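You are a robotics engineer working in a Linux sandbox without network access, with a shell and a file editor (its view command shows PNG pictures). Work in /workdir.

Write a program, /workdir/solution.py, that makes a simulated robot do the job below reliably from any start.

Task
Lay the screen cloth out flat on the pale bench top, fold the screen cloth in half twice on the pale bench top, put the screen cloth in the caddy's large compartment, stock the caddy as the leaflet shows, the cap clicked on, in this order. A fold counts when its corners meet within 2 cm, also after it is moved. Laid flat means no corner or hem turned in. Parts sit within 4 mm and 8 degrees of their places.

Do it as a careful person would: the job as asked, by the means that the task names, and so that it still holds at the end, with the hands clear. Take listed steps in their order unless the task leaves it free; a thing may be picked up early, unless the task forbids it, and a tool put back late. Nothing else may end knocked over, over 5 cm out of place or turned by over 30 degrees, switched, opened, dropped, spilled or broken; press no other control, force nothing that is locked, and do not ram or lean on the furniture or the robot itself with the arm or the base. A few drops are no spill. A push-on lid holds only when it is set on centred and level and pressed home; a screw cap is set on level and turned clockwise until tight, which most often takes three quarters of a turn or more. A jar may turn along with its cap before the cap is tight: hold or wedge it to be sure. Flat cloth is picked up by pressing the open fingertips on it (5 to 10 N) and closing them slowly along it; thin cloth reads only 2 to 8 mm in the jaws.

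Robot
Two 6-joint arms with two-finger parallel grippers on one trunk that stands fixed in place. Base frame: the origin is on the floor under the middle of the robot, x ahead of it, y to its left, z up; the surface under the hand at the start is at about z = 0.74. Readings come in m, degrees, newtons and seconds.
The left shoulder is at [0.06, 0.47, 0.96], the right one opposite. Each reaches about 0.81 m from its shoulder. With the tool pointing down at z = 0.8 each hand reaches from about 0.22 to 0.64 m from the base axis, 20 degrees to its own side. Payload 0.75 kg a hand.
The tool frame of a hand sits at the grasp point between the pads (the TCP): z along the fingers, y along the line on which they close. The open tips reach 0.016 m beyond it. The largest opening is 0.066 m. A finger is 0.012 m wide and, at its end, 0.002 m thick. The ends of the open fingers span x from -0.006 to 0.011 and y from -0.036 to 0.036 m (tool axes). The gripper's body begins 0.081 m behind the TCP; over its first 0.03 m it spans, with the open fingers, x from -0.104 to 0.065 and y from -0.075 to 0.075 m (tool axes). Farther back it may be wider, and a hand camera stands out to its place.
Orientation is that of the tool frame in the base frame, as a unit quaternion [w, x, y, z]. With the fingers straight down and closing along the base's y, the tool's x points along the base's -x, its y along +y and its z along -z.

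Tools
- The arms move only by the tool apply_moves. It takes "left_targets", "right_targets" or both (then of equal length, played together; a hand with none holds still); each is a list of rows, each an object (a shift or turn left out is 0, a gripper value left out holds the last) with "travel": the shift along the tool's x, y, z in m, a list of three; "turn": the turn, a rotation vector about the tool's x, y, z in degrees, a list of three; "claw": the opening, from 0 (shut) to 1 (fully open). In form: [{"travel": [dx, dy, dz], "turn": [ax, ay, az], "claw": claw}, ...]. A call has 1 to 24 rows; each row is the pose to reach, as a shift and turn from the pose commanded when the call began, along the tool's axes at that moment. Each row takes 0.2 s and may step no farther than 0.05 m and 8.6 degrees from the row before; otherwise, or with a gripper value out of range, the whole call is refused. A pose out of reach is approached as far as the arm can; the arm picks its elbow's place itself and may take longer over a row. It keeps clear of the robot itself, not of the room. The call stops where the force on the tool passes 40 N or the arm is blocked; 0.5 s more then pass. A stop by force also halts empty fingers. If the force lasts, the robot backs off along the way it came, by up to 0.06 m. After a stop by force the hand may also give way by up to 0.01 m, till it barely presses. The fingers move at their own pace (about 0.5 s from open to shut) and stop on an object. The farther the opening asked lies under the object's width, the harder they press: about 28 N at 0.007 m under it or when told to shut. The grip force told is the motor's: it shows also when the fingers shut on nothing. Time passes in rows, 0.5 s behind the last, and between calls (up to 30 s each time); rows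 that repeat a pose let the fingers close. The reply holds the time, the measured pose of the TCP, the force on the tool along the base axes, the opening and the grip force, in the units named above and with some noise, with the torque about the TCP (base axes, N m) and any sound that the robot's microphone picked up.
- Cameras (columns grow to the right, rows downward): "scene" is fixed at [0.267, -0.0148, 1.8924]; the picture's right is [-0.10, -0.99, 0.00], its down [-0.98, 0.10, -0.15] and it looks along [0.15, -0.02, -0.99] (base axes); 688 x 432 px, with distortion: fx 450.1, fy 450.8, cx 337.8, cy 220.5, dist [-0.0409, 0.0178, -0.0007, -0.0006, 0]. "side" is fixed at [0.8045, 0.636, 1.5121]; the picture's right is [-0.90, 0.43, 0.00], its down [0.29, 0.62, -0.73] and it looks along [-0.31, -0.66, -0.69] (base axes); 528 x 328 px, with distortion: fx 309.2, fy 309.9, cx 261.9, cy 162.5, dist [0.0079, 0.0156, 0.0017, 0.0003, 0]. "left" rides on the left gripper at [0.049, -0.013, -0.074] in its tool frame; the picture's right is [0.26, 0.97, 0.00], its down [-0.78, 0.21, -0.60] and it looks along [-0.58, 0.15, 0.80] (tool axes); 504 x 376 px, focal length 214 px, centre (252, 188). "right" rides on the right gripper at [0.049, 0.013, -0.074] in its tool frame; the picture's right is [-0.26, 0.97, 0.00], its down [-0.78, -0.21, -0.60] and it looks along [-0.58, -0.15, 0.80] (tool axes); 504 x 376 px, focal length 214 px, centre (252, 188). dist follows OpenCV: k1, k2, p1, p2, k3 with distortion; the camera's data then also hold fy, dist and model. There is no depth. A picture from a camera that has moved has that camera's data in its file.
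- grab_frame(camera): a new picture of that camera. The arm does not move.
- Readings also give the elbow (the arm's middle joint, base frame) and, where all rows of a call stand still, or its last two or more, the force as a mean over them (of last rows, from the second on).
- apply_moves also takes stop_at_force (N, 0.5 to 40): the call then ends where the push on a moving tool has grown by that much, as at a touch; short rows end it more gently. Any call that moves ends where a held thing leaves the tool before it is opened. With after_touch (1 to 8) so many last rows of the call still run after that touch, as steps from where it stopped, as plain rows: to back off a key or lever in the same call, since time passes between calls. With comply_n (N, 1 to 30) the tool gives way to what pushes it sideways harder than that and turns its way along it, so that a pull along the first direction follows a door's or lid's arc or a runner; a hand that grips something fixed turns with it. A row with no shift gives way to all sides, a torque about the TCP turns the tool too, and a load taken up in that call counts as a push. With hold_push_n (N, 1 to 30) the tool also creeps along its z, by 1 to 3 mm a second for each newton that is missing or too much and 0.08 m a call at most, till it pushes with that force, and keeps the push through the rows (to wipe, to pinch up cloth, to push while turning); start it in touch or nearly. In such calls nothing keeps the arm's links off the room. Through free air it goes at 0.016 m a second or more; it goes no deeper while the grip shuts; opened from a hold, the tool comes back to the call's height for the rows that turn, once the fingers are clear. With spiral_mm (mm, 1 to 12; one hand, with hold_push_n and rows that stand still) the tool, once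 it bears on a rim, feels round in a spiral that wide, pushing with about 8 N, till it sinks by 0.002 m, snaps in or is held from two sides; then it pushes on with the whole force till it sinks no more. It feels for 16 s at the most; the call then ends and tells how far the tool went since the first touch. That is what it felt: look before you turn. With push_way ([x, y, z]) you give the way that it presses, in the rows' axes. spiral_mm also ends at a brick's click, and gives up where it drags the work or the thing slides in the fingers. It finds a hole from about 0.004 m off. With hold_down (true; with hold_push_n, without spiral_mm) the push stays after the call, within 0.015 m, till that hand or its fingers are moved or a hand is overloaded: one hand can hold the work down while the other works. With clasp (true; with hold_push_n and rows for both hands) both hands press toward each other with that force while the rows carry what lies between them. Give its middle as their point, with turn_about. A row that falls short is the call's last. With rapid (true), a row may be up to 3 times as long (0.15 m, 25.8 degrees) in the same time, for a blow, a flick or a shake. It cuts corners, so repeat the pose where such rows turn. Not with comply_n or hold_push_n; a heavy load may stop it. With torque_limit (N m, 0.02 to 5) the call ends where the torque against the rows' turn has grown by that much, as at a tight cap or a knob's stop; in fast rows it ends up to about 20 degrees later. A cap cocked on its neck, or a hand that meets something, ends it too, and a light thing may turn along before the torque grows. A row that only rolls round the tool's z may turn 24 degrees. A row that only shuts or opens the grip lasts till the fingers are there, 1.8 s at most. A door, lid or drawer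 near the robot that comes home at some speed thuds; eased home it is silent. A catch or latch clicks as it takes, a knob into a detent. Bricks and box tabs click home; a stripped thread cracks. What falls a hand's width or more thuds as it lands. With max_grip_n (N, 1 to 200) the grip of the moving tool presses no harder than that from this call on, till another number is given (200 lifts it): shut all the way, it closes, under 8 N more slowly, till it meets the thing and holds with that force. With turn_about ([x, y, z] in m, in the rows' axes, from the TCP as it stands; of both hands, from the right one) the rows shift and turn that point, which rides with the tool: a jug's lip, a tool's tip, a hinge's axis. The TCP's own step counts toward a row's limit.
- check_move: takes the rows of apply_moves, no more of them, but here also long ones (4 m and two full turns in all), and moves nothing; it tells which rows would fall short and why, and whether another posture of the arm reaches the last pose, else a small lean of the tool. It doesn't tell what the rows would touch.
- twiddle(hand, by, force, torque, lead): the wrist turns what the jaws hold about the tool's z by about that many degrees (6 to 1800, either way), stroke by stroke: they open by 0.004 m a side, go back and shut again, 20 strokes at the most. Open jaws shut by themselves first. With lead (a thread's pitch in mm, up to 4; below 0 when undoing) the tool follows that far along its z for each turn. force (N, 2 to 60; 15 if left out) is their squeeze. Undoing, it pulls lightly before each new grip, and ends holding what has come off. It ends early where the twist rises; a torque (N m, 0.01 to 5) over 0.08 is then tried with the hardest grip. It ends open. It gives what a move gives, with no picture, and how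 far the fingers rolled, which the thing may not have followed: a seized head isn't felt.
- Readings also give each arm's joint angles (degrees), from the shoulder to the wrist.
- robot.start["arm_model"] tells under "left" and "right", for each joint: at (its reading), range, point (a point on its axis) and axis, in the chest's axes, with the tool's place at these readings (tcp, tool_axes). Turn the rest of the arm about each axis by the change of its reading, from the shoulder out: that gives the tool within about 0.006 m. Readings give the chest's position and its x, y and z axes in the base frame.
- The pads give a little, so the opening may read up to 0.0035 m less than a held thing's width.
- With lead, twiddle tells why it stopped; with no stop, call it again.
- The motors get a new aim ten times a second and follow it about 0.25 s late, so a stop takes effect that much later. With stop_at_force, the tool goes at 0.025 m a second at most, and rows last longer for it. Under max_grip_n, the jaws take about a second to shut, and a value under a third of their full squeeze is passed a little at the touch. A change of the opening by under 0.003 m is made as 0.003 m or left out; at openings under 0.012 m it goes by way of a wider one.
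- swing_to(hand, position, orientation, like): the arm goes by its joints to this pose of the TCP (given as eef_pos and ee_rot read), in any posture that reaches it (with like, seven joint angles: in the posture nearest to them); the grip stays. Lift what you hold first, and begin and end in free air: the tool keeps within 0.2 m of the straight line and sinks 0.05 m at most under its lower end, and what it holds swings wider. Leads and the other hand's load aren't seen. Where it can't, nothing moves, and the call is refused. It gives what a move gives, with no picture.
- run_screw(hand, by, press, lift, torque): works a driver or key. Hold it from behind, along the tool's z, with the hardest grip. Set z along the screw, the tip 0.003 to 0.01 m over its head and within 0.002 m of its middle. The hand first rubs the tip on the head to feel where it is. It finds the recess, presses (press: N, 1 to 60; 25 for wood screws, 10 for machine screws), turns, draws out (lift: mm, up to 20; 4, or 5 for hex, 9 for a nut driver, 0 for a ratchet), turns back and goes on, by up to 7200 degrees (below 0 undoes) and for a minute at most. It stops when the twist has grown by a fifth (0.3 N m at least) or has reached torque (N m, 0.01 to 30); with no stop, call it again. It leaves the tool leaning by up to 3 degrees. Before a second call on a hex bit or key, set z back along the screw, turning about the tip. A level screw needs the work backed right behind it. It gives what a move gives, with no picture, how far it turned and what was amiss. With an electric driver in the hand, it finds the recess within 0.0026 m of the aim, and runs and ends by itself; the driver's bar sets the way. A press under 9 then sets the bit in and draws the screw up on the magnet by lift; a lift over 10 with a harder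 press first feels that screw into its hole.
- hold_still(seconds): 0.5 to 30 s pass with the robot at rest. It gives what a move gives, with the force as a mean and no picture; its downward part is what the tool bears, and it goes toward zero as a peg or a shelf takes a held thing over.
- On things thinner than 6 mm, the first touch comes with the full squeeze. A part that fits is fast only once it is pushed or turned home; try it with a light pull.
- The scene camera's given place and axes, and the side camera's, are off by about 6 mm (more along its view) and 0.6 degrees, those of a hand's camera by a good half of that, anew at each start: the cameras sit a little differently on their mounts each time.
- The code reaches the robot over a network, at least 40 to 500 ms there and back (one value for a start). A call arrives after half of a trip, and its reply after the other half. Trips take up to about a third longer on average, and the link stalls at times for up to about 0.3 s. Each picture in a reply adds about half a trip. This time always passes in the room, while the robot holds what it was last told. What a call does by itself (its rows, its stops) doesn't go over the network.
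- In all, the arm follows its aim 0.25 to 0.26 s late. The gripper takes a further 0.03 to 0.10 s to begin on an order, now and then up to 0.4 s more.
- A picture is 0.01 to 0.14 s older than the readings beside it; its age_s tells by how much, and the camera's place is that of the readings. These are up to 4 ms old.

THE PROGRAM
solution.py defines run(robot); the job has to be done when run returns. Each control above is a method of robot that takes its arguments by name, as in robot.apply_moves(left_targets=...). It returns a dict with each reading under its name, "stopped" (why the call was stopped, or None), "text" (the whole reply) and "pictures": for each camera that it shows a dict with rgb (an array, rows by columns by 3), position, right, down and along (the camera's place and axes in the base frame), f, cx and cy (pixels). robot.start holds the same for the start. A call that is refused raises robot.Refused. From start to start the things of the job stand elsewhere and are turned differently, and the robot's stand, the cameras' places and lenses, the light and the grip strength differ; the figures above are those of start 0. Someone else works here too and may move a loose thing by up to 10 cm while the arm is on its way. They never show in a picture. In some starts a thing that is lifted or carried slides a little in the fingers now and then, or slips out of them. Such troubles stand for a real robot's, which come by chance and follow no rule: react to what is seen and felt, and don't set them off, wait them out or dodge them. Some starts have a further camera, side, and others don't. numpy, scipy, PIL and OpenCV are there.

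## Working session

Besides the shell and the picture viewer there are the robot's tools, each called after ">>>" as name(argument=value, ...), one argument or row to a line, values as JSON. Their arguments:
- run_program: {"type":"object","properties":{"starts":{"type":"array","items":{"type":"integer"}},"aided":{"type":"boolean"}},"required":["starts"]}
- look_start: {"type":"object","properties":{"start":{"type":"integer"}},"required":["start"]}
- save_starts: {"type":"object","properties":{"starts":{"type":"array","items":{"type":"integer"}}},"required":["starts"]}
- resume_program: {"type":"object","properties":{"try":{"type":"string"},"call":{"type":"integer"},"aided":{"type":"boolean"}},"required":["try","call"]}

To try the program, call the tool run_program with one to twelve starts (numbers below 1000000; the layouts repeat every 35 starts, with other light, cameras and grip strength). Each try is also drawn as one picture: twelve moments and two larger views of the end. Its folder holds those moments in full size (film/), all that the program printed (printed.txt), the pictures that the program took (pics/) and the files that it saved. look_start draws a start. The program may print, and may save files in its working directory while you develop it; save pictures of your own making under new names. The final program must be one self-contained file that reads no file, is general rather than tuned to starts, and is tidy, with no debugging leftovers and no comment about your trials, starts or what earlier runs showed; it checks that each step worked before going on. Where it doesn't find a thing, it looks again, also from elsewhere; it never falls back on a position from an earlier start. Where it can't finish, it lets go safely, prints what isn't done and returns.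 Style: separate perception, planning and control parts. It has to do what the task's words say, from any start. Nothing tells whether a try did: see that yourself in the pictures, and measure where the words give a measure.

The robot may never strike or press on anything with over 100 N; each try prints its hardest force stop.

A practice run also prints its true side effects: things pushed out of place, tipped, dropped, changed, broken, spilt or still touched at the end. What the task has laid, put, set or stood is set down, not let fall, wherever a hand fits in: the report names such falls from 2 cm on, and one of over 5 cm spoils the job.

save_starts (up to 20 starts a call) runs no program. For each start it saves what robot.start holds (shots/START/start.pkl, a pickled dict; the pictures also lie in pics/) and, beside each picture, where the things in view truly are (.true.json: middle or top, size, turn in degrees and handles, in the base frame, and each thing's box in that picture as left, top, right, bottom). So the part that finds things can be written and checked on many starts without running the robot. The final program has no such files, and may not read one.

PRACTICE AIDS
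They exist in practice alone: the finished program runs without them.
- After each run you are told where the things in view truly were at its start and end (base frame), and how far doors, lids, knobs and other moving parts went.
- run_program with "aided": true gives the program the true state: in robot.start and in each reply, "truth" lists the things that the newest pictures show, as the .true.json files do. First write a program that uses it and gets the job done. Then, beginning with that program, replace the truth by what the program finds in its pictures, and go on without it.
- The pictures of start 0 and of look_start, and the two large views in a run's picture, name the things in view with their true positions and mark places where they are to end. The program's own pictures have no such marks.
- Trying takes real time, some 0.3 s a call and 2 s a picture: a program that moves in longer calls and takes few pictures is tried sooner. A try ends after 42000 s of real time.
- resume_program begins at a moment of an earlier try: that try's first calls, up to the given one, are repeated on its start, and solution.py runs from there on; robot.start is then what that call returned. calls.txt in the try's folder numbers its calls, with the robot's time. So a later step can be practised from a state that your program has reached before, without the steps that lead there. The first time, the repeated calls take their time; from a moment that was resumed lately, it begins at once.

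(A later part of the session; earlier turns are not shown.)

```bash
cd /workdir/dev; python3 build.py >/dev/null; cat > a43.py <<'E'
from a23 import *
R=[]
for run in sys.argv[1:]:
  for d in sorted(glob.glob('/workdir/runs/%s_start*'%run)):
    L=open(d+'/log.txt').read().split('\n'); last=None
    for i,l in enumerate(L):
        if m:=re.search(r'\] f(\d+) area',l): last=int(m[1])
        if m:=re.search(r'swept (.*)',l): sw=eval(m[1])
        if m:=re.search(r'DID pull (.*)',l):
            E=np.array(eval(m[1]))/1000; O=[]
            for f in (last,last+1):
                g=glob.glob(d+'/c*_f%d.pkl'%f)
                if g: D=pickle.load(open(g[0],'rb')); O.append(Outline(D['outline']))
            if len(O)<2: continue
            out='';G=[]
            for e,u in zip(E,unit(E-E[::-1])):
                def rim(o):
                    P=e+np.arange(-0.08,0.1,0.001)[:,None]*u; k=np.flatnonzero(o.depth(P)>0); return k.max()-80 if len(k) else -80
                s=min(sw,key=lambda s:length(np.array(sw[s][1])/1000-e)); v=sw[s]
                g=rim(O[1])-rim(O[0]); G.append(g)
                out+=' | %s x%3.0f y%4.0f gain %3d fin %3.0f off %s F%s'%(s[0],*v[1],g,rim(O[1])-(np.array(v[1])-1000*e)@u,np.round(v[2]).astype(int).tolist(),np.array(v[3]).astype(int).tolist())
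            ln=length(E[1]-E[0]); R.append((sum(G),'%s f%-2d L%3.0f sh %.2f>%.2f'%(d.split('/')[-1].replace('start',''),last,1000*ln,O[0].share,O[1].share)+out,min(G)))
print(len(R),'pulls; slid',sum(r[2]<-6 for r in R),'gain<4',sum(r[0]<4 for r in R))
for r in R:
    if r[2]<-8: print(r[1])
print()
for r in R[::12]: print(r[1])
E
python3 a43.py 066 067
```

```text
371 pulls; slid 44 gain<4 36
066_12 f13 L211 sh 0.70>0.72 | r x567 y-100 gain -19 fin -51 off [-3, 6, -3] F[-11, -6, 4] | l x294 y-115 gain  43 fin  12 off [28, -8, -2] F[7, -8, 7]
066_12 f15 L361 sh 0.82>0.82 | l x540 y  37 gain -15 fin -31 off [12, -10, -2] F[-6, 5, 3] | r x318 y-264 gain  28 fin  20 off [7, 6, -1] F[5, 6, 6]
066_28 f4  L267 sh 0.91>0.94 | l x557 y  75 gain  -9 fin -12 off [-7, -13, 0] F[-12, 7, 7] | r x288 y  25 gain  11 fin   7 off [20, 3, -1] F[8, 8, 6]
066_28 f5  L269 sh 0.94>0.95 | l x547 y  74 gain -16 fin -19 off [-8, -12, 0] F[-12, 7, 4] | r x279 y  21 gain  18 fin  15 off [20, 3, -1] F[8, 7, 6]
066_28 f18 L238 sh 0.87>0.88 | l x548 y  79 gain -14 fin -44 off [-3, -6, -3] F[-12, 9, 4] | r x278 y  30 gain  21 fin  13 off [14, 4, 0] F[6, 7, 6]
066_30 f24 L231 sh 0.76>0.75 | r x564 y-108 gain  26 fin  16 off [0, 5, -1] F[-10, -6, 6] | l x295 y-162 gain -19 fin -54 off [12, -18, 0] F[-5, 13, 7]
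066_31 f6  L274 sh 0.95>0.96 | r x547 y-144 gain  26 fin  17 off [-2, 4, 0] F[-10, -6, 5] | l x275 y-175 gain -11 fin  -4 off [8, -16, -1] F[-2, 8, 4]
066_34 f8  L257 sh 0.86>0.82 | l x245 y  73 gain -32 fin -26 off [1, -10, -1] F[3, -8, 6] | r x245 y-201 gain  39 fin  16 off [2, 9, -1] F[2, 7, 6]
066_6 f13 L273 sh 0.94>0.92 | l x274 y  -5 gain  19 fin  13 off [21, -1, -2] F[8, -7, 6] | r x547 y -31 gain -13 fin -10 off [-5, 10, -1] F[-10, -8, 4]
066_6 f14 L376 sh 0.92>0.89 | r x278 y-153 gain  22 fin  16 off [7, 7, 0] F[5, 7, 6] | l x542 y 126 gain  -9 fin -17 off [-5, -11, -1] F[-9, 4, 5]
067_36 f38 L237 sh 0.86>0.89 | l x602 y  71 gain -19 fin -27 off [-4, -22, -2] F[-10, 3, 7] | r x335 y  11 gain  48 fin  17 off [24, 0, 2] F[11, 8, 6]
067_36 f39 L266 sh 0.89>0.88 | l x584 y  77 gain -12 fin -23 off [-5, -13, -3] F[-11, 6, 4] | r x319 y  10 gain  13 fin  15 off [16, 4, 3] F[8, 9, 6]
067_36 f55 L281 sh 0.96>0.97 | r x597 y -93 gain  19 fin  23 off [1, 5, 0] F[-9, -8, 5] | l x332 y-161 gain -13 fin  -9 off [8, -16, -4] F[-3, 6, 3]
067_38 f31 L269 sh 0.87>0.90 | l x277 y-128 gain  15 fin  13 off [27, -9, -1] F[7, -8, 6] | r x550 y-144 gain -14 fin -17 off [-3, 8, 0] F[-13, -7, 4]
067_38 f32 L270 sh 0.90>0.90 | l x272 y-132 gain -10 fin  -2 off [14, -12, -1] F[0, 5, 5] | r x546 y-146 gain  13 fin   0 off [-5, 9, 1] F[-13, -7, 5]
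067_39 f4  L260 sh 0.89>0.88 | l x507 y  23 gain -19 fin -26 off [-7, -11, 0] F[-11, 8, 6] | r x233 y  13 gain  22 fin  14 off [24, 1, 0] F[8, 7, 6]
067_40 f32 L249 sh 0.92>0.89 | l x530 y  63 gain -15 fin -25 off [-3, -9, 0] F[-8, 5, 4] | r x263 y  24 gain  30 fin  17 off [24, 2, 1] F[9, 7, 7]
067_40 f40 L258 sh 0.91>0.92 | l x294 y  32 gain  32 fin  28 off [-1, -16, 0] F[4, -12, 5] | r x291 y-226 gain -12 fin -21 off [2, 13, -1] F[2, 8, 6]
067_42 f4  L212 sh 0.80>0.87 | l x263 y-180 gain -15 fin -31 off [9, -16, -1] F[0, 4, 2] | r x537 y-161 gain  65 fin  17 off [-1, 4, 0] F[-10, -5, 5]
067_42 f6  L276 sh 0.91>0.92 | l x524 y  71 gain -13 fin -12 off [-7, -8, 0] F[-12, 7, 5] | r x253 y  30 gain  13 fin  13 off [17, 3, 0] F[7, 9, 4]
067_42 f50 L208 sh 0.72>0.73 | l x536 y  57 gain -10 fin -61 off [-1, -4, -2] F[-11, 8, 3] | r x262 y  51 gain  35 fin  18 off [18, 4, 0] F[6, 8, 6]
067_45 f5  L166 sh 0.69>0.72 | l x527 y  12 gain -45 fin -37 off [14, -14, -1] F[-4, 5, 2] | r x542 y-222 gain  86 fin   6 off [8, 25, -1] F[3, 4, 9]
067_48 f20 L239 sh 0.78>0.76 | r x577 y -69 gain  34 fin  15 off [2, 4, 0] F[-8, -5, 5] | l x311 y-132 gain -25 fin -43 off [7, -15, 0] F[-4, 7, 2]
067_48 f22 L380 sh 0.81>0.82 | l x338 y -40 gain   6 fin  16 off [12, -8, 0] F[8, -9, 5] | r x606 y-269 gain -11 fin   2 off [-2, 9, 0] F[-11, -3, 6]
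067_49 f20 L217 sh 0.75>0.71 | r x570 y-106 gain  51 fin  21 off [-1, 5, 1] F[-10, -6, 5] | l x301 y-156 gain -42 fin -71 off [8, -16, 2] F[-2, 7, 2]
067_49 f52 L284 sh 0.92>0.94 | r x550 y -91 gain  19 fin  23 off [1, 4, 0] F[-10, -8, 6] | l x296 y-154 gain  -9 fin   7 off [6, -15, 1] F[-3, 8, 2]
067_52 f33 L254 sh 0.87>0.91 | r x561 y-104 gain -11 fin -22 off [-4, 8, 1] F[-11, -7, 4] | l x287 y-110 gain  28 fin  18 off [30, -6, 0] F[8, -9, 6]
067_52 f34 L270 sh 0.91>0.88 | r x547 y-108 gain  26 fin  18 off [-1, 4, 0] F[-10, -8, 4] | l x273 y-118 gain -24 fin -22 off [6, -9, -2] F[-3, 9, 8]
067_54 f9  L220 sh 0.72>0.78 | r x551 y -69 gain  31 fin  18 off [0, 5, 1] F[-9, -4, 6] | l x287 y-139 gain -10 fin -52 off [19, -12, -2] F[3, -4, 8]
067_54 f12 L383 sh 0.87>0.85 | l x303 y -31 gain  11 fin  15 off [12, -8, 0] F[7, -9, 5] | r x602 y-251 gain -10 fin  -6 off [-2, 10, 2] F[-10, -2, 5]
067_54 f26 L267 sh 0.90>0.85 | r x569 y -67 gain  25 fin  15 off [-2, 5, 2] F[-8, -6, 3] | l x301 y-121 gain -23 fin -22 off [7, -13, -1] F[2, -2, 3]
067_57 f44 L195 sh 0.62>0.65 | r x540 y-136 gain  77 fin  17 off [0, 4, 0] F[-10, -7, 5] | l x282 y-182 gain -68 fin -76 off [11, -18, -1] F[-4, 14, 5]

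066_12 f13 L211 sh 0.70>0.72 | r x567 y-100 gain -19 fin -51 off [-3, 6, -3] F[-11, -6, 4] | l x294 y-115 gain  43 fin  12 off [28, -8, -2] F[7, -8, 7]
066_23 f8  L216 sh 0.74>0.92 | l x231 y-123 gain  47 fin  17 off [17, -12, 1] F[6, -8, 7] | r x505 y-137 gain  31 fin   1 off [-2, 5, 0] F[-8, -4, 6]
066_25 f5  L250 sh 0.88>0.98 | r x552 y-104 gain  16 fin   4 off [1, 6, -1] F[-9, -6, 5] | l x279 y-130 gain  29 fin  16 off [24, -10, -2] F[6, -8, 5]
066_28 f9  L228 sh 0.77>0.96 | l x299 y -76 gain  37 fin  13 off [19, -4, 1] F[7, -8, 8] | r x573 y -84 gain  35 fin  11 off [0, 7, -2] F[-10, -6, 6]
066_28 f28 L219 sh 0.71>0.89 | l x284 y -83 gain  41 fin  12 off [28, -3, 1] F[7, -8, 6] | r x558 y -84 gain  20 fin  -9 off [-5, 10, -2] F[-12, -6, 7]
066_30 f24 L231 sh 0.76>0.75 | r x564 y-108 gain  26 fin  16 off [0, 5, -1] F[-10, -6, 6] | l x295 y-162 gain -19 fin -54 off [12, -18, 0] F[-5, 13, 7]
066_31 f18 L279 sh 0.95>0.96 | l x542 y  54 gain  10 fin  11 off [7, -20, 0] F[8, -8, 6] | r x543 y-220 gain   7 fin   9 off [2, 14, 0] F[5, 7, 6]
066_34 f8  L257 sh 0.86>0.82 | l x245 y  73 gain -32 fin -26 off [1, -10, -1] F[3, -8, 6] | r x245 y-201 gain  39 fin  16 off [2, 9, -1] F[2, 7, 6]
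066_6 f13 L273 sh 0.94>0.92 | l x274 y  -5 gain  19 fin  13 off [21, -1, -2] F[8, -7, 6] | r x547 y -31 gain -13 fin -10 off [-5, 10, -1] F[-10, -8, 4]
067_36 f27 L402 sh 0.96>0.97 | l x312 y  37 gain  10 fin  18 off [8, -5, -2] F[5, -6, 5] | r x611 y-189 gain  -3 fin   5 off [-1, 8, 0] F[-10, -3, 6]
067_36 f49 L276 sh 0.92>0.94 | r x573 y -43 gain  16 fin  24 off [1, 7, 1] F[-10, -5, 7] | l x323 y-122 gain   1 fin   5 off [10, -11, -3] F[-4, 10, 5]
067_36 f66 L400 sh 0.96>0.97 | l x327 y  23 gain   3 fin  11 off [10, -3, -2] F[6, -7, 5] | r x652 y-123 gain  -4 fin  23 off [2, 10, 0] F[-9, -4, 5]
067_38 f37 L218 sh 0.77>0.88 | r x270 y  43 gain  55 fin  11 off [26, 2, 0] F[8, 10, 6] | l x544 y  43 gain   3 fin -11 off [-4, -8, 0] F[-10, 8, 6]
067_38 f61 L262 sh 0.95>0.98 | l x558 y  34 gain  12 fin   5 off [0, -7, 0] F[-9, 7, 5] | r x284 y  38 gain  18 fin  11 off [18, 2, 0] F[6, 9, 7]
067_39 f36 L396 sh 0.96>0.99 | l x525 y  28 gain   4 fin  11 off [9, -13, 0] F[-8, 7, 6] | r x288 y-249 gain  16 fin  18 off [5, 6, -1] F[5, 4, 5]
067_40 f25 L214 sh 0.71>0.93 | r x560 y -64 gain  39 fin   9 off [0, 8, 0] F[-9, -6, 4] | l x286 y -73 gain  41 fin  10 off [25, -10, 0] F[6, -6, 7]
067_40 f49 L224 sh 0.75>0.96 | l x274 y -74 gain  53 fin  13 off [24, -11, 1] F[5, -6, 7] | r x548 y -72 gain  21 fin   9 off [-1, 7, -1] F[-10, -6, 6]
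067_42 f7  L285 sh 0.92>0.93 | l x420 y  84 gain   6 fin  11 off [3, -10, 0] F[5, -6, 6] | r x486 y-182 gain   5 fin   9 off [-2, 12, -2] F[3, 4, 6]
067_42 f51 L217 sh 0.73>0.89 | r x536 y-109 gain  48 fin   3 off [-1, 5, -1] F[-10, -7, 5] | l x262 y-122 gain  27 fin  13 off [21, -9, 0] F[6, -10, 6]
067_45 f13 L285 sh 0.93>0.94 | l x286 y  13 gain   6 fin  11 off [2, -10, 0] F[3, -9, 6] | r x346 y-255 gain   4 fin   8 off [0, 9, 0] F[2, 5, 6]
067_45 f36 L214 sh 0.74>0.95 | l x270 y -57 gain  40 fin  10 off [25, -2, 0] F[6, -8, 6] | r x544 y -69 gain  43 fin  12 off [-5, 11, -1] F[-11, -6, 6]
067_45 f53 L283 sh 0.96>0.96 | l x550 y  24 gain  -4 fin   0 off [-3, -10, 0] F[-11, 10, 5] | r x285 y  -1 gain   7 fin  14 off [14, 2, 1] F[4, 2, 5]
067_48 f8  L404 sh 0.98>0.98 | l x516 y  11 gain   3 fin  10 off [7, -16, 0] F[-4, 2, 5] | r x332 y-327 gain   6 fin  18 off [6, 6, -1] F[4, 4, 6]
067_48 f30 L283 sh 0.90>0.90 | l x351 y -52 gain   6 fin  10 off [4, -13, 0] F[6, -10, 6] | r x441 y-311 gain   5 fin   9 off [3, 6, 1] F[0, 2, 7]
067_49 f20 L217 sh 0.75>0.71 | r x570 y-106 gain  51 fin  21 off [-1, 5, 1] F[-10, -6, 5] | l x301 y-156 gain -42 fin -71 off [8, -16, 2] F[-2, 7, 2]
067_49 f48 L281 sh 0.92>0.96 | l x276 y -88 gain   6 fin   8 off [12, -6, 0] F[6, -10, 4] | r x549 y -95 gain  11 fin  14 off [-1, 5, 0] F[-10, -6, 4]
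067_52 f16 L406 sh 0.98>0.99 | l x272 y  72 gain   6 fin  18 off [9, -6, 0] F[5, -6, 8] | r x558 y-161 gain   5 fin   8 off [-2, 7, 0] F[-10, -5, 5]
067_52 f43 L207 sh 0.73>0.87 | l x553 y  46 gain  37 fin   3 off [0, -10, -1] F[-9, 5, 6] | r x280 y  23 gain  46 fin  12 off [17, 3, 0] F[6, 7, 5]
067_54 f13 L278 sh 0.85>0.88 | l x498 y  18 gain   9 fin  11 off [5, -19, 0] F[-1, -2, 7] | r x533 y-254 gain   8 fin  10 off [2, 14, 1] F[6, 6, 6]
067_57 f10 L228 sh 0.75>0.93 | r x537 y -87 gain  30 fin   6 off [-1, 4, 0] F[-10, -6, 5] | l x268 y-134 gain  36 fin  13 off [24, -8, 0] F[6, -8, 6]
067_57 f29 L249 sh 0.85>0.92 | r x549 y-139 gain  33 fin  20 off [0, 4, -1] F[-10, -6, 6] | l x279 y-185 gain   3 fin -10 off [11, -18, -1] F[-5, 13, 4]
```

```bash
cd /workdir/dev; cat > t20.py <<'E'
def run(robot):
    rig=rejoin(robot,'067_start45/ready.pkl',472)
    try:
        bench=Bench(rig.look('scene',2)); look_at_cloth(rig,bench)
        for ends in ([[0.29,-0.15],[0.578,-0.15]],[[0.29,0.0],[0.574,0.0]],[[0.54,0.04],[0.54,-0.25]]):
            ends=np.array(ends); inward=unit(ends[::-1]-ends)
            _,presses,shifts=plan_draw(rig.errors,bench,[(0,ends,inward,-inward*0.012)])
            def st(tag): log(tag,{s:(mm(a.pose.tip-a.goal.tip),a.force.round(1).tolist()) for s,a in rig.arms.items()})
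            log({s:(mm(p.place),round(p.yaw),p.tilt) for s,p in presses.items()})
            come_down(rig,presses); st('d-1')
            for d in (0.002,0.005,0.008,0.012,0.016):
                rig.play({s:[p.above(-d)]*3 for s,p in presses.items()}); st('d%.0f'%(1000*d))
            rig.play({s:[p.above(0.001)]*3 for s,p in presses.items()}); st('back')
            bear_down(rig,SIDES,3.0); st('bear 3')
            bear_down(rig,SIDES,6.0); st('bear 6')
            lift_off(rig,SIDES); rig.stow(*SIDES)
    except Exception: log(traceback.format_exc())
    log('real',time.time()-T0)
E
python3 build.py dbg.py t20.py
```

```text
(no output)
```

>>> resume_program(
  try="067_start45",
  call=472,
  aided=true,
)

```text
start 45: the program ran to its end; ended at 1112 s after 44 calls; force stops 0; side effects: screen cloth is still touched; picture: runs/082_start45/film.png
truly, at the start (base frame, m): screen cloth middle [0.474, 0.214, 0.756], its own corners [[0.576, 0.226, 0.75], [0.52, 0.238, 0.741], [0.42, 0.309, 0.741], [0.487, 0.138, 0.745]], 24% lying open; pale bench top top [0.645, -0.14, 0.74], turned 90.0 degrees; caddy's large compartment top [0.464, -0.435, 0.744], turned -90.0 degrees; screen cleaner middle [0.282, 0.184, 0.799], turned -47.0 degrees; dusting brush middle [0.343, 0.186, 0.8], turned -90.0 degrees; swab tube middle [0.377, 0.003, 0.785], turned 53.0 degrees; air bulb middle [0.323, 0.283, 0.805], turned 165.0 degrees; pump cap middle [0.426, 0.105, 0.755], turned -147.0 degrees; supplies tray middle [0.343, 0.181, 0.749], turned -90.0 degrees
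truly, at the end (base frame, m): screen cloth middle [0.436, -0.111, 0.742], its own corners [[0.302, -0.267, 0.741], [0.587, -0.244, 0.746], [0.583, 0.032, 0.741], [0.305, 0.017, 0.763]], 96% lying open; pale bench top top [0.645, -0.14, 0.74], turned 90.0 degrees; caddy's large compartment top [0.464, -0.435, 0.744], turned -90.0 degrees; screen cleaner middle [0.282, 0.184, 0.799], turned -47.0 degrees; dusting brush middle [0.343, 0.186, 0.8], turned -90.0 degrees; swab tube middle [0.347, 0.416, 0.785], turned 98.0 degrees; air bulb middle [0.323, 0.283, 0.805], turned 165.0 degrees; pump cap middle [0.428, 0.415, 0.755], turned -28.0 degrees; cleaning caddy middle [0.5, -0.435, 0.758], turned -90.0 degrees; supplies tray middle [0.343, 0.181, 0.749], turned -90.0 degrees; caddy leaflet middle [0.788, -0.11, 0.873], turned -82.0 degrees; grey barrel plug middle [0.53, -0.608, 0.745], turned 90.0 degrees; red banana plug middle [0.527, -0.628, 0.745], turned 90.0 degrees; grey test lead middle [0.72, -0.608, 0.742]; yellow banana plug middle [0.527, -0.648, 0.745], turned 90.0 degrees; red test lead middle [0.72, -0.628, 0.742]
```

```bash
cd /workdir/runs/082_start45; cat log.txt | cut -c1-300
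```

```text
[478 t1037] f0 corners [[294, -265, 741], [580, -247, 746], [572, 41, 741], [300, 19, 763]] gaps [287, 413, 285, 288, 387, 274] open 0.97 top 0.763 
[478 t1037] f0 area 0.967 sides [267.1, 290.6, 282.8, 285.4] bulge [4.8, 18.3, 2.4, 3.2] miss [5.6, 18.6, 4.6, -2.0] 
[478 t1037] {'left': ([310.0, -150.0], -68, 37.0), 'right': ([550.0, -150.0], -7, 4.0)}
[481 t1051] d-1 {'left': ([1.9, 0.3, -0.0], [-3.1, 6.2, 2.4]), 'right': ([-0.8, -1.3, -0.1], [-0.9, -0.7, 1.7])}
[482 t1052] d2 {'left': ([2.4, -0.7, 2.8], [-3.0, 7.3, 4.2]), 'right': ([-0.9, -1.3, 2.2], [-6.4, -4.5, 6.4])}
[483 t1053] d5 {'left': ([2.9, -2.0, 6.1], [-2.8, 7.1, 5.8]), 'right': ([1.5, 0.2, 4.9], [-8.4, -5.2, 8.4])}
[484 t1054] d8 {'left': ([3.4, -3.0, 8.7], [-3.2, 7.6, 7.4]), 'right': ([3.1, 1.3, 7.7], [-8.4, -5.5, 10.5])}
[485 t1055] d12 {'left': ([4.6, -5.4, 12.8], [-2.8, 7.3, 9.3]), 'right': ([4.1, 2.0, 11.7], [-7.3, -4.8, 12.3])}
[486 t1057] d16 {'left': ([5.0, -7.1, 16.7], [-2.4, 6.1, 10.8]), 'right': ([6.7, 3.8, 15.6], [-8.0, -5.3, 14.9])}
[487 t1058] back {'left': ([0.8, 1.2, 1.9], [2.8, -8.6, -3.8]), 'right': ([0.9, 0.3, -0.7], [9.1, 5.8, -2.8])}
[488 t1059] bear 3 {'left': ([2.6, -3.8, 6.9], [-1.6, 2.8, -0.2]), 'right': ([2.0, 1.0, -1.2], [7.8, 4.7, 1.2])}
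[489 t1061] bear 6 {'left': ([5.6, -11.3, -0.3], [-3.3, 7.9, 4.2]), 'right': ([2.3, 1.6, -1.1], [4.5, 2.4, 7.1])}
[495 t1073] {'left': ([310.0, 0.0], -62, 0.0), 'right': ([526.0, 0.0], 45, 24.0)}
[498 t1082] d-1 {'left': ([0.1, -0.0, 0.1], [-0.1, -0.8, 1.7]), 'right': ([0.8, 0.4, 1.7], [-4.9, -5.9, 2.0])}
[499 t1083] d2 {'left': ([0.6, -0.0, 2.5], [-2.0, 3.7, 6.5]), 'right': ([1.4, 0.9, 3.4], [-4.0, -3.9, 2.0])}
[500 t1084] d5 {'left': ([0.8, -0.2, 5.4], [-3.8, 7.8, 10.7]), 'right': ([1.9, 1.4, 6.0], [-6.3, -6.5, 5.0])}
[501 t1085] d8 {'left': ([1.8, -2.0, 8.5], [-3.4, 7.1, 13.8]), 'right': ([3.3, 3.0, 8.8], [-6.3, -6.1, 7.0])}
[502 t1086] d12 {'left': ([3.6, -5.7, 12.6], [-3.9, 7.1, 15.0]), 'right': ([4.5, 4.2, 12.7], [-6.6, -6.3, 9.1])}
[503 t1088] d16 {'left': ([4.2, -6.5, 16.5], [-4.2, 8.1, 18.9]), 'right': ([5.6, 5.4, 16.5], [-6.4, -6.2, 11.6])}
[504 t1089] back {'left': ([0.3, 0.2, 1.1], [3.6, -7.6, -1.1]), 'right': ([0.3, -0.6, 0.2], [7.2, 6.9, -3.2])}
[505 t1090] bear 3 {'left': ([0.4, -0.1, -0.5], [3.4, -6.6, 2.0]), 'right': ([4.4, 4.2, 5.4], [-2.5, -2.7, -0.2])}
[506 t1092] bear 6 {'left': ([1.0, -1.1, -0.4], [1.5, -3.6, 7.6]), 'right': ([9.5, 9.3, -0.4], [-7.5, -7.2, 4.3])}
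[514 t1105] {'left': ([540.0, 20.0], -43, 35.0), 'right': ([540.0, -230.0], 27, 0.0)}
[516 t1112] Traceback (most recent call last):
  File "solution.py", line 3423, in run
    come_down(rig,presses); st('d-1')
    ~~~~~~~~~^^^^^^^^^^^^^
  File "solution.py", line 2484, in come_down
    raise Mishap("a hand met something on its way to the cloth")
<run_path>.Mishap: a hand met something on its way to the cloth

[516 t1112] real 79.33799433708191
```

```bash
cd /workdir/dev; grep -n "bear_down\|lift_off\|hold_push" ../src/*.py; python3 - <<'E'
from ed import *
cut('src/51_cloth_skills.py','def bear_down','def come_down','''def bear_down(rig, sides, depth):
    """Press on the bench by aiming so far below where it holds the fingertips up; the soft arms give about 0.8 N a millimetre."""
    for _ in range(3):
        lacks = {side: depth - rig.arms[side].held_up for side in sides}
        if max(lacks.values()) < 0.002:
            return
        if rig.play({side: [rig.arms[side].goal.shifted(-UP * lack * share) for share in (0.4, 0.8, 1, 1)] for side, lack in lacks.items()})["stopped"]:
            break
        log('bear', {s: (mm(a.pose.tip - a.goal.tip), mm(a.pose.tip[2] - BENCH_Z), a.force.round().tolist()) for s, a in rig.arms.items() if s in sides})  #D
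    raise Mishap("the fingers do not bear on the bench as they should")


def lift_off(rig, sides, height=0.035, opening=None):
    rig.glide({side: rig.arms[side].goal.shifted(UP * (height + rig.arms[side].held_up)) for side in sides}, 0.1,
              opening and {side: opening for side in sides})


''')
sub('src/51_cloth_skills.py',
 ('def pinch(rig, grips, force=6.0, lift=0.035):','def pinch(rig, grips, lift=0.035):'),
 ('bear_down(rig, grips, force + 3 * any(rig.arms[side].misses for side in grips))','bear_down(rig, grips, 0.009 + 0.004 * any(rig.arms[side].misses for side in grips))'),
 ('''    starts = {side: rig.arms[side].goal for side in shifts}
    rig.play({side: [start] * 5 + straight(start, start.shifted(np.r_[shifts[side], 0]), count=12) for side, start in starts.items()},
             hold_push_n=3.0)
''','''    bear_down(rig, presses, 0.007)
    goals = {side: rig.arms[side].goal for side in shifts}
    rig.play({side: straight(goal, goal.shifted(np.r_[shifts[side], 0]), count=12) for side, goal in goals.items()})
'''),
 ('''    bear_down(rig, [side], 5.0)
    rig.play({side: poses}, {side: openings})
''','''    bear_down(rig, [side], 0.007)
    sunk = rig.arms[side].goal.tip - start.above(0).tip
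    rig.play({side: [pose.shifted(sunk) for pose in poses]}, {side: openings})
'''),
 ("FOUR_LAYERS = 0.0024              # and more than this with a ridge of the doubled cloth between them","FOUR_LAYERS = 0.0024              # and more than this with the twice folded cloth between them"),
 ("grip.above(0.01 + abs(grip.roll) / 8000)","grip.above(0.01)"))
rep('50_control.py','''    def lag(self):''','''    @property
    def held_up(self):
        """By how much something keeps the fingertips above their goal."""
        return self.pose.tip[2] - self.goal.tip[2]

    def lag(self):''')
rep('64_fold_jobs.py','pinch(rig, {"left": first}, 5.0, RIDGE_LIFT)','pinch(rig, {"left": first}, RIDGE_LIFT)')
sub('src/34_plan_folds.py',('lifted, trail, tilts=(0, 0), wider=0.0)','lifted, trail, tilts=(0, 0))'.replace('))',')')+')' if False else 'lifted, trail, tilts=(0, 0))'),('key[3], key[4] + wider]','key[3:]]'))
E
grep -h "pinched" ../runs/067_start4[02]/log.txt | cut -c1-260 | head -40; tail -5 ../runs/082_start45/calls.txt
```

```text
../src/51_cloth_skills.py:32:def bear_down(rig, sides, force):
../src/51_cloth_skills.py:35:    return rig.play({side: [rig.arms[side].goal] * 5 for side in sides}, hold_push_n=force, push_way=down.tolist())
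../src/51_cloth_skills.py:38:def lift_off(rig, sides, height=0.035, opening=None):
../src/51_cloth_skills.py:60:    bear_down(rig, grips, force + 3 * any(rig.arms[side].misses for side in grips))
../src/51_cloth_skills.py:67:        lift_off(rig, grips, lift, LET_GO)
../src/51_cloth_skills.py:69:    lift_off(rig, grips, lift)
../src/51_cloth_skills.py:113:             hold_push_n=3.0)
../src/51_cloth_skills.py:115:    lift_off(rig, shifts)
../src/51_cloth_skills.py:120:    bear_down(rig, [side], 5.0)
../src/51_cloth_skills.py:123:    lift_off(rig, [side])
[162 t300] pinched {'left': ([471.1, 453.3], -62, np.float64(0.0), 0.0018, [0.1, -1.0, 2.4], 8, 0)}
[178 t343] pinched {'left': ([545.2, 286.0], -117, np.float64(0.0), 0.0032, [2.9, 1.0, 0.8], 13, 0), 'right': ([393.9, -21.1], 63, np.float64(0.0), 0.0029, [4.0, -1.9, 1.0], 8, 0)}
[200 t386] pinched {'left': ([496.3, 142.9], 49, np.float64(0.0), 0.0032, [2.1, 0.6, 1.0], 7, 0), 'right': ([354.8, -33.7], 49, np.float64(0.0), 0.0043, [0.8, 1.7, 2.3], 10, 0)}
[222 t436] pinched {'left': ([290.9, 48.1], -53, np.float64(0.0), 0.004, [3.3, -0.2, 1.2], 9, 0), 'right': ([505.5, -227.5], -53, np.float64(0.0), 0.0032, [-1.4, -0.9, -1.8], 11, 0)}
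[244 t482] pinched {'right': ([501.2, -204.8], 106, np.float64(0.0), 0.0036, [0.6, 0.7, -1.9], 15, 0)}
[260 t519] pinched {'left': ([357.2, 13.3], -77, np.float64(0.0), 0.0029, [-2.8, 0.1, -1.0], 10, 0), 'right': ([453.4, -235.2], 103, np.float64(0.0), 0.0094, [4.1, 1.5, 1.5], 11, 0)}
[284 t563] pinched {'right': ([518.5, -250.5], 70, np.float64(0.0), 0.0032, [-2.5, 0.9, -2.2], 15, 0)}
[301 t604] pinched {'left': ([278.9, 24.6], -55, np.float64(0.0), 0.0029, [7.5, 0.3, 0.6], 11, 0), 'right': ([473.6, -239.9], -55, np.float64(0.0), 0.0025, [-0.6, -0.6, -1.7], 7, 0)}
[326 t658] pinched {'left': ([540.4, 142.2], 63, np.float64(0.0), 0.0043, [2.9, -0.3, 0.4], 11, 0), 'right': ([455.9, -68.7], 63, np.float64(0.0), 0.0043, [1.6, 2.3, 1.5], 6, 0)}
[348 t705] pinched {'left': ([290.9, 54.4], -57, np.float64(0.0), 0.0032, [-6.4, -3.2, -0.3], 7, 0), 'right': ([466.0, -229.6], -57, np.float64(0.0), 0.0029, [0.8, 0.3, -0.3], 10, 0)}
[371 t752] pinched {'right': ([463.5, -211.5], 70, np.float64(0.0), 0.0029, [-1.3, -0.3, -1.5], 11, 0)}
[387 t788] pinched {'left': ([368.7, 91.6], -78, np.float64(0.0), 0.0025, [-1.1, 0.6, -0.8], 7, 0), 'right': ([450.1, -244.2], 102, np.float64(0.0), 0.0029, [1.0, 0.6, -0.0], 15, 0)}
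[407 t832] pinched {'left': ([475.8, 133.7], -76, np.float64(0.0), 0.0029, [-0.2, 1.4, -1.1], 12, 0)}
[423 t870] pinched {'left': ([529.3, 287.5], -103, np.float64(0.0), 0.005, [0.2, 2.1, 1.4], 7, 0), 'right': ([454.2, -26.0], 77, np.float64(2.0), 0.0036, [5.8, 0.0, 1.2], 8, 0)}
[446 t918] pinched {'left': ([385.6, 1.7], -59, np.float64(0.0), 0.0022, [-1.5, -1.3, 1.7], 6, 0), 'right': ([495.8, -217.5], -59, np.float64(0.0), 0.0043, [-1.0, -1.9, -1.8], 15, 0)}
[467 t965] pinched {'left': ([440.5, 95.4], -82, np.float64(0.0), 0.0072, [-0.4, -2.0, 0.7], 9, 0), 'right': ([469.9, -120.9], -82, np.float64(0.0), 0.0022, [2.1, -0.8, 0.2], 10, 0)}
[582 t1223] pinched {'left': ([472.0, 63.3], -76, np.float64(0.0), 0.0025, [2.6, -4.9, 0.4], 12, 0), 'right': ([533.5, -180.5], -76, np.float64(0.0), 0.0022, [2.3, 0.6, -0.2], 6, 0)}
[649 t1368] pinched {'left': ([313.5, 44.8], -99, np.float64(0.0), 0.0022, [1.1, -1.7, 1.6], 9, 0), 'right': ([339.3, -205.7], 81, np.float64(0.0), 0.0025, [-0.0, -0.6, 0.1], 10, 0)}
[670 t1407] pinched {'left': ([339.6, 76.3], -94, np.float64(0.0), 0.0022, [1.8, -0.9, 0.8], 11, 0), 'right': ([321.6, -183.1], 86, np.float64(0.0), 0.005, [-1.2, -1.0, 0.2], 9, 0)}
[773 t1626] pinched {'left': ([538.0, 40.6], -8, np.float64(30.0), 0.0076, [11.1, -6.8, 0.5], 6, 0), 'right': ([285.4, 9.6], -8, np.float64(0.0), 0.0061, [2.7, 0.6, 1.7], 13, 0)}
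[887 t1868] pinched {'left': ([499.6, 77.9], -75, np.float64(2.0), 0.0022, [2.6, -3.3, 0.2], 10, 0), 'right': ([499.1, -173.1], 90, np.float64(0.0), 0.0047, [2.1, 1.5, -0.1], 11, 0)}
[906 t1910] pinched {'left': ([455.6, 45.0], -105, np.float64(0.0), 0.004, [2.5, -2.8, 0.3], 9, 0), 'right': ([456.6, -207.4], 75, np.float64(0.0), 0.0022, [0.4, 0.7, -0.1], 11, 0)}
[971 t2050] pinched {'left': ([309.8, 50.6], -87, np.float64(0.0), 0.0029, [1.6, -0.9, 1.1], 8, 0), 'right': ([322.3, -206.1], 78, np.float64(0.0), 0.0022, [-0.5, -2.6, 0.4], 4, 0)}
[1061 t2242] pinched {'left': ([536.2, 58.3], -73, np.float64(26.0), 0.0025, [7.4, -5.8, 0.8], 5, 0), 'right': ([545.4, -194.1], 92, np.float64(0.0), 0.0029, [1.3, 1.0, -0.0], 10, 0)}
[1081 t2285] pinched {'left': ([437.6, 72.1], -85, np.float64(0.0), 0.0022, [3.4, 2.3, 0.7], 6, 0), 'right': ([458.5, -186.9], 80, np.float64(0.0), 0.004, [0.1, 0.2, -0.1], 12, 0)}
[99 t214] pinched {'left': ([556.2, 163.9], 7, np.float64(0.0), 0.0048, [3.7, 3.5, -1.0], 16, 0)}
[116 t257] pinched {'left': ([537.5, 298.8], 42, np.float64(0.0), 0.0026, [0.1, 1.4, -0.9], 8, 0), 'right': ([371.6, 137.2], 57, np.float64(28.0), 0.0033, [9.6, 8.2, 2.2], 7, 0)}
[136 t317] pinched {'left': ([248.0, 10.6], -5, np.float64(0.0), 0.0022, [1.7, -0.7, 0.5], 10, 0), 'right': ([474.5, -8.3], -5, np.float64(16.0), 0.0015, [7.1, 1.9, 0.2], 10, 0)}
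[230 t540] pinched {'left': ([295.6, 49.3], -96, np.float64(0.0), 0.0026, [1.4, -1.8, 0.5], 10, 0), 'right': ([336.8, -199.2], 84, np.float64(0.0), 0.0037, [-2.2, -1.2, -0.1], 6, 0)}
[321 t753] pinched {'left': ([372.1, 80.7], -84, np.float64(0.0), 0.003, [2.4, -0.6, 0.8], 8, 0), 'right': ([399.5, -181.3], 96, np.float64(0.0), 0.0022, [1.5, -0.3, -0.1], 6, 0)}
[340 t795] pinched {'right': ([326.9, -67.2], -18, 0, 0.0033, [3.3, -0.2, 0.7], 6, 0)}
[409 t947] pinched {'right': ([461.2, -326.2], 54, np.float64(0.0), 0.0026, [1.8, -2.0, -2.1], 8, 0)}
[425 t990] pinched {'left': ([447.5, 80.2], -71, np.float64(0.0), 0.0033, [-1.4, -3.5, 0.5], 11, 0), 'right': ([546.0, -237.3], 109, np.float64(0.0), 0.0026, [-0.6, -0.9, 0.8], 9, 0)}
[447 t1042] pinched {'left': ([534.9, 93.4], 17, np.float64(8.0), 0.0019, [0.2, -2.7, 1.4], 5, 0), 'right': ([388.1, -82.6], 47, np.float64(0.0), 0.0037, [0.3, -0.0, 1.1], 7, 0)}
[467 t1090] pinched {'left': ([250.7, -161.1], -83, np.float64(20.0), 0.0019, [3.7, -2.7, 10.9], 5, 0), 'right': ([478.0, -210.3], -8, np.float64(0.0), 0.0041, [0.6, 4.0, -0.3], 9, 0)}
[487 t1139] pinched {'left': ([457.7, 90.8], -84, np.float64(0.0), 0.003, [2.3, -1.3, 0.8], 9, 0), 'right': ([421.4, -144.3], 96, np.float64(0.0), 0.003, [1.4, 2.3, -0.2], 9, 0)}
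[583 t1366] pinched {'left': ([374.7, 51.5], -79, np.float64(0.0), 0.0026, [1.2, -1.5, 0.6], 10, 0), 'right': ([423.3, -206.8], 101, np.float64(0.0), 0.0026, [-0.1, -1.4, -0.3], 6, 0)}
[602 t1409] pinched {'right': ([326.9, -66.1], -18, -8, 0.0033, [3.6, -0.8, 1.1], 8, 0)}
[659 t1536] pinched {'right': ([412.3, 14.4], 48, np.float64(4.0), 0.0026, [3.5, -0.2, 2.4], 8, 0)}
[674 t1575] pinched {'left': ([422.4, 71.8], -66, np.float64(0.0), 0.0026, [-1.5, -4.0, 1.0], 11, 0), 'right': ([550.3, -242.6], 114, np.float64(0.0), 0.0081, [2.0, -2.1, -0.3], 12, 0)}
512 1098.2 s apply_moves
513 1100.2 s apply_moves
514 1105.3 s apply_moves
515 1110.3 s apply_moves
516 1112.2 s apply_moves
```

```bash
cd /workdir/dev; python3 build.py >/dev/null; cat > a44.py <<'E'
from a23 import *
R=[]
I=lambda a:' '.join('%3d'%round(1000*x) for x in np.ravel(a))
for run in sys.argv[1:]:
  for d in sorted(glob.glob('/workdir/runs/%s_start*'%run)):
    L=open(d+'/log.txt').read().split('\n'); last=None; flat=None
    for i,l in enumerate(L):
        if m:=re.search(r'\] f(\d+) area',l): last=int(m[1])
        if 'STEP lay' in l: flat=last
        if m:=re.search(r'pinched (.*)',l): P=eval(m[1])
        if m:=re.search(r'STEP fold it in half (True|False)',l):
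            D=[pickle.load(open(glob.glob(d+'/c*_f%d.pkl'%f)[0],'rb')) for f in (flat,last)]
            o=Outline(D[0]['outline']); C,E=[np.array(x['truth']['screen cloth']['own_corners']) for x in D]
            a,b=[np.array(P[s][0])/1000 for s in SIDES]; u=unit(b-a); v=np.array([-u[1],u[0]])
            r=np.argsort(C[:,:2]@u); f=lambda i:C[i,:2]@v; k=sorted(r[:2],key=f)+sorted(r[2:],key=f)  # Lnear Lfar Rnear Rfar
            F=o.full_corners(); F=F[cdist(C[k,:2],F).argmin(1)]
            o2=Outline(D[1]['outline']); U=unit((E[k[2]]+E[k[3]]-E[k[0]]-E[k[1]])[:2]); V=np.array([-U[1],U[0]]); V*=np.sign((E[:,:2].mean(0)-o2.middle)@V)
            G=[E[k[1]]-E[k[0]],E[k[3]]-E[k[2]]]; g=max(length(x) for x in G)
            F2=o2.full_corners(); sd=np.sort(length(F2-np.roll(F2,1,0)))
            R.append((g,'%-7s%s %2d | v %s | in %s | z %s | miss %s | d %s ; %s | out %s dg %s miss %s'%(d.split('/')[-1].replace('start',''),m[1][0],1000*g,I(abs((C[k,:2]-a)@v)),I(((F-C[k,:2])*unit(F-o.middle)).sum(1)),I(C[k,2]-.74),I(-o.depth(F)),*[I([x[:2]@U,x[:2]@V,x[2]]) for x in G],I(sd),I(length(F2[:2]-F2[2:]).max()),I(-o2.depth(F2).min()))))
for r in sorted(R): print(r[1])
E
python3 a44.py 055 066 067
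```

```text
066_28 T  3 | v 149 147 145 144 | in  -3  -5   3   5 | z   7   1   6   1 | miss   5   3   2   5 | d   0  -1   2 ;  -2   3   1 | out 140 145 297 297 dg 329 miss   4
067_52 T  3 | v 145 149 146 149 | in   3  -4  -2  -3 | z   1   5   1   1 | miss   4  -1   2   4 | d  -1   0   3 ;  -1   1   3 | out 143 148 294 297 dg 329 miss   3
067_54 T  3 | v 152 142 153 142 | in  -2   5  -5   1 | z   1   1   1   1 | miss   4   3   4   2 | d   0   4   1 ;   0   2   1 | out 143 146 296 296 dg 330 miss   3
066_25 T  3 | v 137 149 142 147 | in   0  -2   2  -3 | z   4   3   1   1 | miss   4   4   2   5 | d   2   0   3 ;   2   2   2 | out 146 147 292 293 dg 328 miss   4
055_15 T  4 | v 143 149 148 143 | in  -1   0  -3   2 | z   5   1   1   1 | miss   2   1   3   8 | d   3   3   0 ;  -1   2   1 | out 142 146 294 296 dg 330 miss   7
066_27 T  4 | v 145 143 147 140 | in  -1   5  -5  -2 | z   7   1   6   1 | miss   3   5   3   3 | d   3   2   1 ;   1   3   3 | out 147 149 294 298 dg 331 miss   7
067_38 T  4 | v 143 149 141 146 | in   3   0   0  -5 | z   9   3   4   1 | miss   3   4   4   1 | d   1   3   4 ;  -1   2   1 | out 142 146 293 296 dg 329 miss   4
067_38 F  4 | v 144 144 144 147 | in   1   1  -3   0 | z   9   1   7   1 | miss   3   5   2   3 | d  -2  -1   4 ;  -4   1   2 | out 146 148 294 301 dg 332 miss   6
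067_48 T  5 | v 147 150 150 142 | in   4   4  -7  -4 | z   1   1   1   1 | miss  -1   3   1   4 | d  -2   4   2 ;  -1   4   3 | out 145 148 296 298 dg 332 miss   4
067_48 T  5 | v 144 141 143 139 | in   2   6  -4  -1 | z   1   2   4   1 | miss   2   3   4   6 | d   4   2  -2 ;   2   2   2 | out 143 148 294 298 dg 330 miss   5
067_54 T  5 | v 152 140 154 138 | in  -3   8  -8   7 | z   1   5   1   1 | miss   4   4   1   7 | d   2   1   5 ;  -2   1   0 | out 146 147 293 296 dg 330 miss   4
066_31 T  5 | v 143 148 142 142 | in  -1  -2   4  -2 | z   1   1   6   1 | miss   1   2   6   4 | d   5   2   2 ;   4   3   2 | out 146 147 296 297 dg 331 miss   4
066_6  T  7 | v 145 144 145 148 | in   3   1  -1   3 | z  15   2   8   1 | miss   8   5   4   3 | d  -1   0   7 ;  -3   2   1 | out 147 147 291 297 dg 329 miss   4
055_11 T  7 | v 143 144 145 146 | in   3   3  -2  -1 | z   8   1   1   1 | miss   7   5   3   4 | d  -3   3   0 ;  -7   2   1 | out 142 148 293 297 dg 331 miss   6
067_57 T  7 | v 145 148 133 146 | in  -3  -6  14   2 | z   1   2   8   2 | miss   3   4   7   2 | d   2   5   3 ;   0   2   7 | out 147 150 296 298 dg 333 miss   5
055_0  T  7 | v 150 144 146 143 | in  -1   1   0   3 | z   1   7   2   8 | miss   3   4   3   4 | d   1   3   4 ;  -1   5   6 | out 137 145 293 298 dg 328 miss   4
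067_49 T  8 | v 145 147 139 141 | in  -2  -2   5   4 | z   7   5   5   1 | miss   4   5   3   4 | d  -4   4   6 ;  -2   2   0 | out 146 146 290 297 dg 328 miss   7
067_52 T  8 | v 143 149 145 146 | in   1  -2  -2   0 | z   1   1   4   1 | miss   2   1   1   5 | d  -3   1   1 ;  -8   2   2 | out 143 147 293 298 dg 330 miss   3
066_23 T  8 | v 126 156 136 152 | in   8  -5   4  -5 | z  15   4   1   1 | miss   5   2   2   6 | d  -3   1   5 ;  -8   4  -2 | out 143 147 295 300 dg 334 miss   9
067_49 T  9 | v 144 138 146 143 | in   1  -1   1   5 | z   1   7   4   7 | miss   5   5   2   6 | d   4  -1   8 ;  -3   0   9 | out 144 145 289 297 dg 329 miss   6
055_20 T  9 | v 140 148 140 145 | in   3  -3   2  -3 | z   6   1   1   1 | miss   6   2   4   5 | d   8  -5   2 ;   2   5   2 | out 143 146 292 300 dg 332 miss   5
067_42 T 10 | v 152 141 150 141 | in  -6   2  -7   8 | z   4   4   4  10 | miss   4   2  -1   6 | d  -3   1   6 ;  -4   1   9 | out 146 146 295 295 dg 329 miss   5
067_38 T 10 | v 140 139 140 140 | in   4   4   1   0 | z   2  13   1   1 | miss   6   3   3   6 | d   5  -7   6 ;   2   2   2 | out 145 145 294 297 dg 331 miss   9
066_31 T 10 | v 144 148 146 142 | in  -2  -3  -4   4 | z   1   2   5   9 | miss   2   2   4   6 | d  -3   1   3 ;  -4  -3   9 | out 146 148 291 295 dg 330 miss   6
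067_39 T 10 | v 142 147 144 142 | in   3   3  -2  -2 | z   1   7   3   5 | miss   6   4   2   1 | d   4   1   7 ;  -3   2  10 | out 145 149 296 296 dg 331 miss   5
055_18 T 11 | v 134 154 139 155 | in   8  -9   3  -7 | z   3   4   4   1 | miss   7   0   4   3 | d  -8   4   3 ;  -4  10   0 | out 138 144 289 298 dg 329 miss   8
067_42 T 11 | v 146 139 149 137 | in  -4   2  -7   5 | z  10   1   1   1 | miss   4   3   0   4 | d  -8   1  -1 ; -11   2   0 | out 139 148 294 300 dg 330 miss   7
067_57 T 11 | v 144 143 134 144 | in   3  -4   8   3 | z  11   3   1   1 | miss   7   5   4   4 | d   1  -3  11 ;  -2   2   0 | out 145 150 295 297 dg 333 miss   5
055_2  T 11 | v 149 135 140 139 | in  -6   4   2  -1 | z   7   1  12   1 | miss   0   6   7   1 | d   7  -2   5 ;   8   8   3 | out 142 143 292 300 dg 329 miss   5
066_34 T 16 | v 145 142 150 144 | in  -1   7  -3   4 | z   7   8   6   1 | miss   5   7   5   5 | d  -5   3  15 ; -12   6   0 | out 146 154 288 304 dg 332 miss  11
066_32 T 17 | v 142 145 143 145 | in  -2   1   1   6 | z   1  12   2  11 | miss   0   2   3   5 | d   0  -2  13 ; -12  -6  11 | out 144 147 293 296 dg 330 miss   5
066_26 T 20 | v 134 146 146 142 | in  11  -1  -7  -4 | z   1   2   3   1 | miss   6   1   1   3 | d -18   9   3 ; -10   5   1 | out 139 146 290 291 dg 324 miss   4
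055_8  F 21 | v 150 141 145 142 | in   1   3   1   4 | z  13   5  17   1 | miss   7   5   4   5 | d  -9 -17   8 ;  -8   6   2 | out 146 146 287 307 dg 332 miss  13
067_42 T 21 | v 150 143 149 137 | in  -6   4  -1  11 | z   6   1  11  18 | miss   3   6   5   6 | d   6   2   1 ;  -8  -1  20 | out 141 148 287 293 dg 327 miss   5
067_52 F 21 | v 147 146 141 139 | in   2   2   3   8 | z   3   6   2  15 | miss   3   4   5   7 | d  -8  -1   6 ; -13  14  10 | out 144 145 294 305 dg 339 miss  15
055_16 T 22 | v 148 136 144 140 | in  -2  -7   2   2 | z   6   1   1   6 | miss   3   3   3   3 | d   0  -1   1 ;  -2  21   5 | out 142 155 296 297 dg 336 miss   8
067_39 T 22 | v 146 139 147 145 | in   2   9  -1  -1 | z   7  17   1   4 | miss   4   6   3   3 | d  10  -6  19 ;   0   0   2 | out 143 146 295 296 dg 329 miss   6
066_12 F 24 | v 145 144 143 144 | in   1  -1   2   0 | z   9   1   5   7 | miss   7   4   3   2 | d -11   0   0 ; -11  22   3 | out 146 147 291 306 dg 337 miss  14
066_31 F 25 | v 142 149 140 150 | in   1  -1   2   6 | z   8   3   8  10 | miss   4   2   5   7 | d -11   2   2 ; -14  20   7 | out 144 146 297 307 dg 336 miss  15
055_9  T 27 | v 141 149 147 146 | in   0  -1  -2   1 | z   6   8   4   1 | miss   6   3   2   6 | d   5  26   8 ;   0   4   2 | out 144 156 292 294 dg 331 miss   9
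067_36 F 35 | v 145 144 146 145 | in   0  -2  -1   7 | z   8   3   7   7 | miss   8   2   2   5 | d -16   0  11 ; -16  32   2 | out 146 162 291 305 dg 339 miss  16
067_36 F 52 | v 145 145 142 149 | in  -4  -1  -2   9 | z  14   6   7   9 | miss   5   1   1   6 | d -26  45   4 ;  -8  38  -3 | out 148 157 289 297 dg 331 miss  12
```

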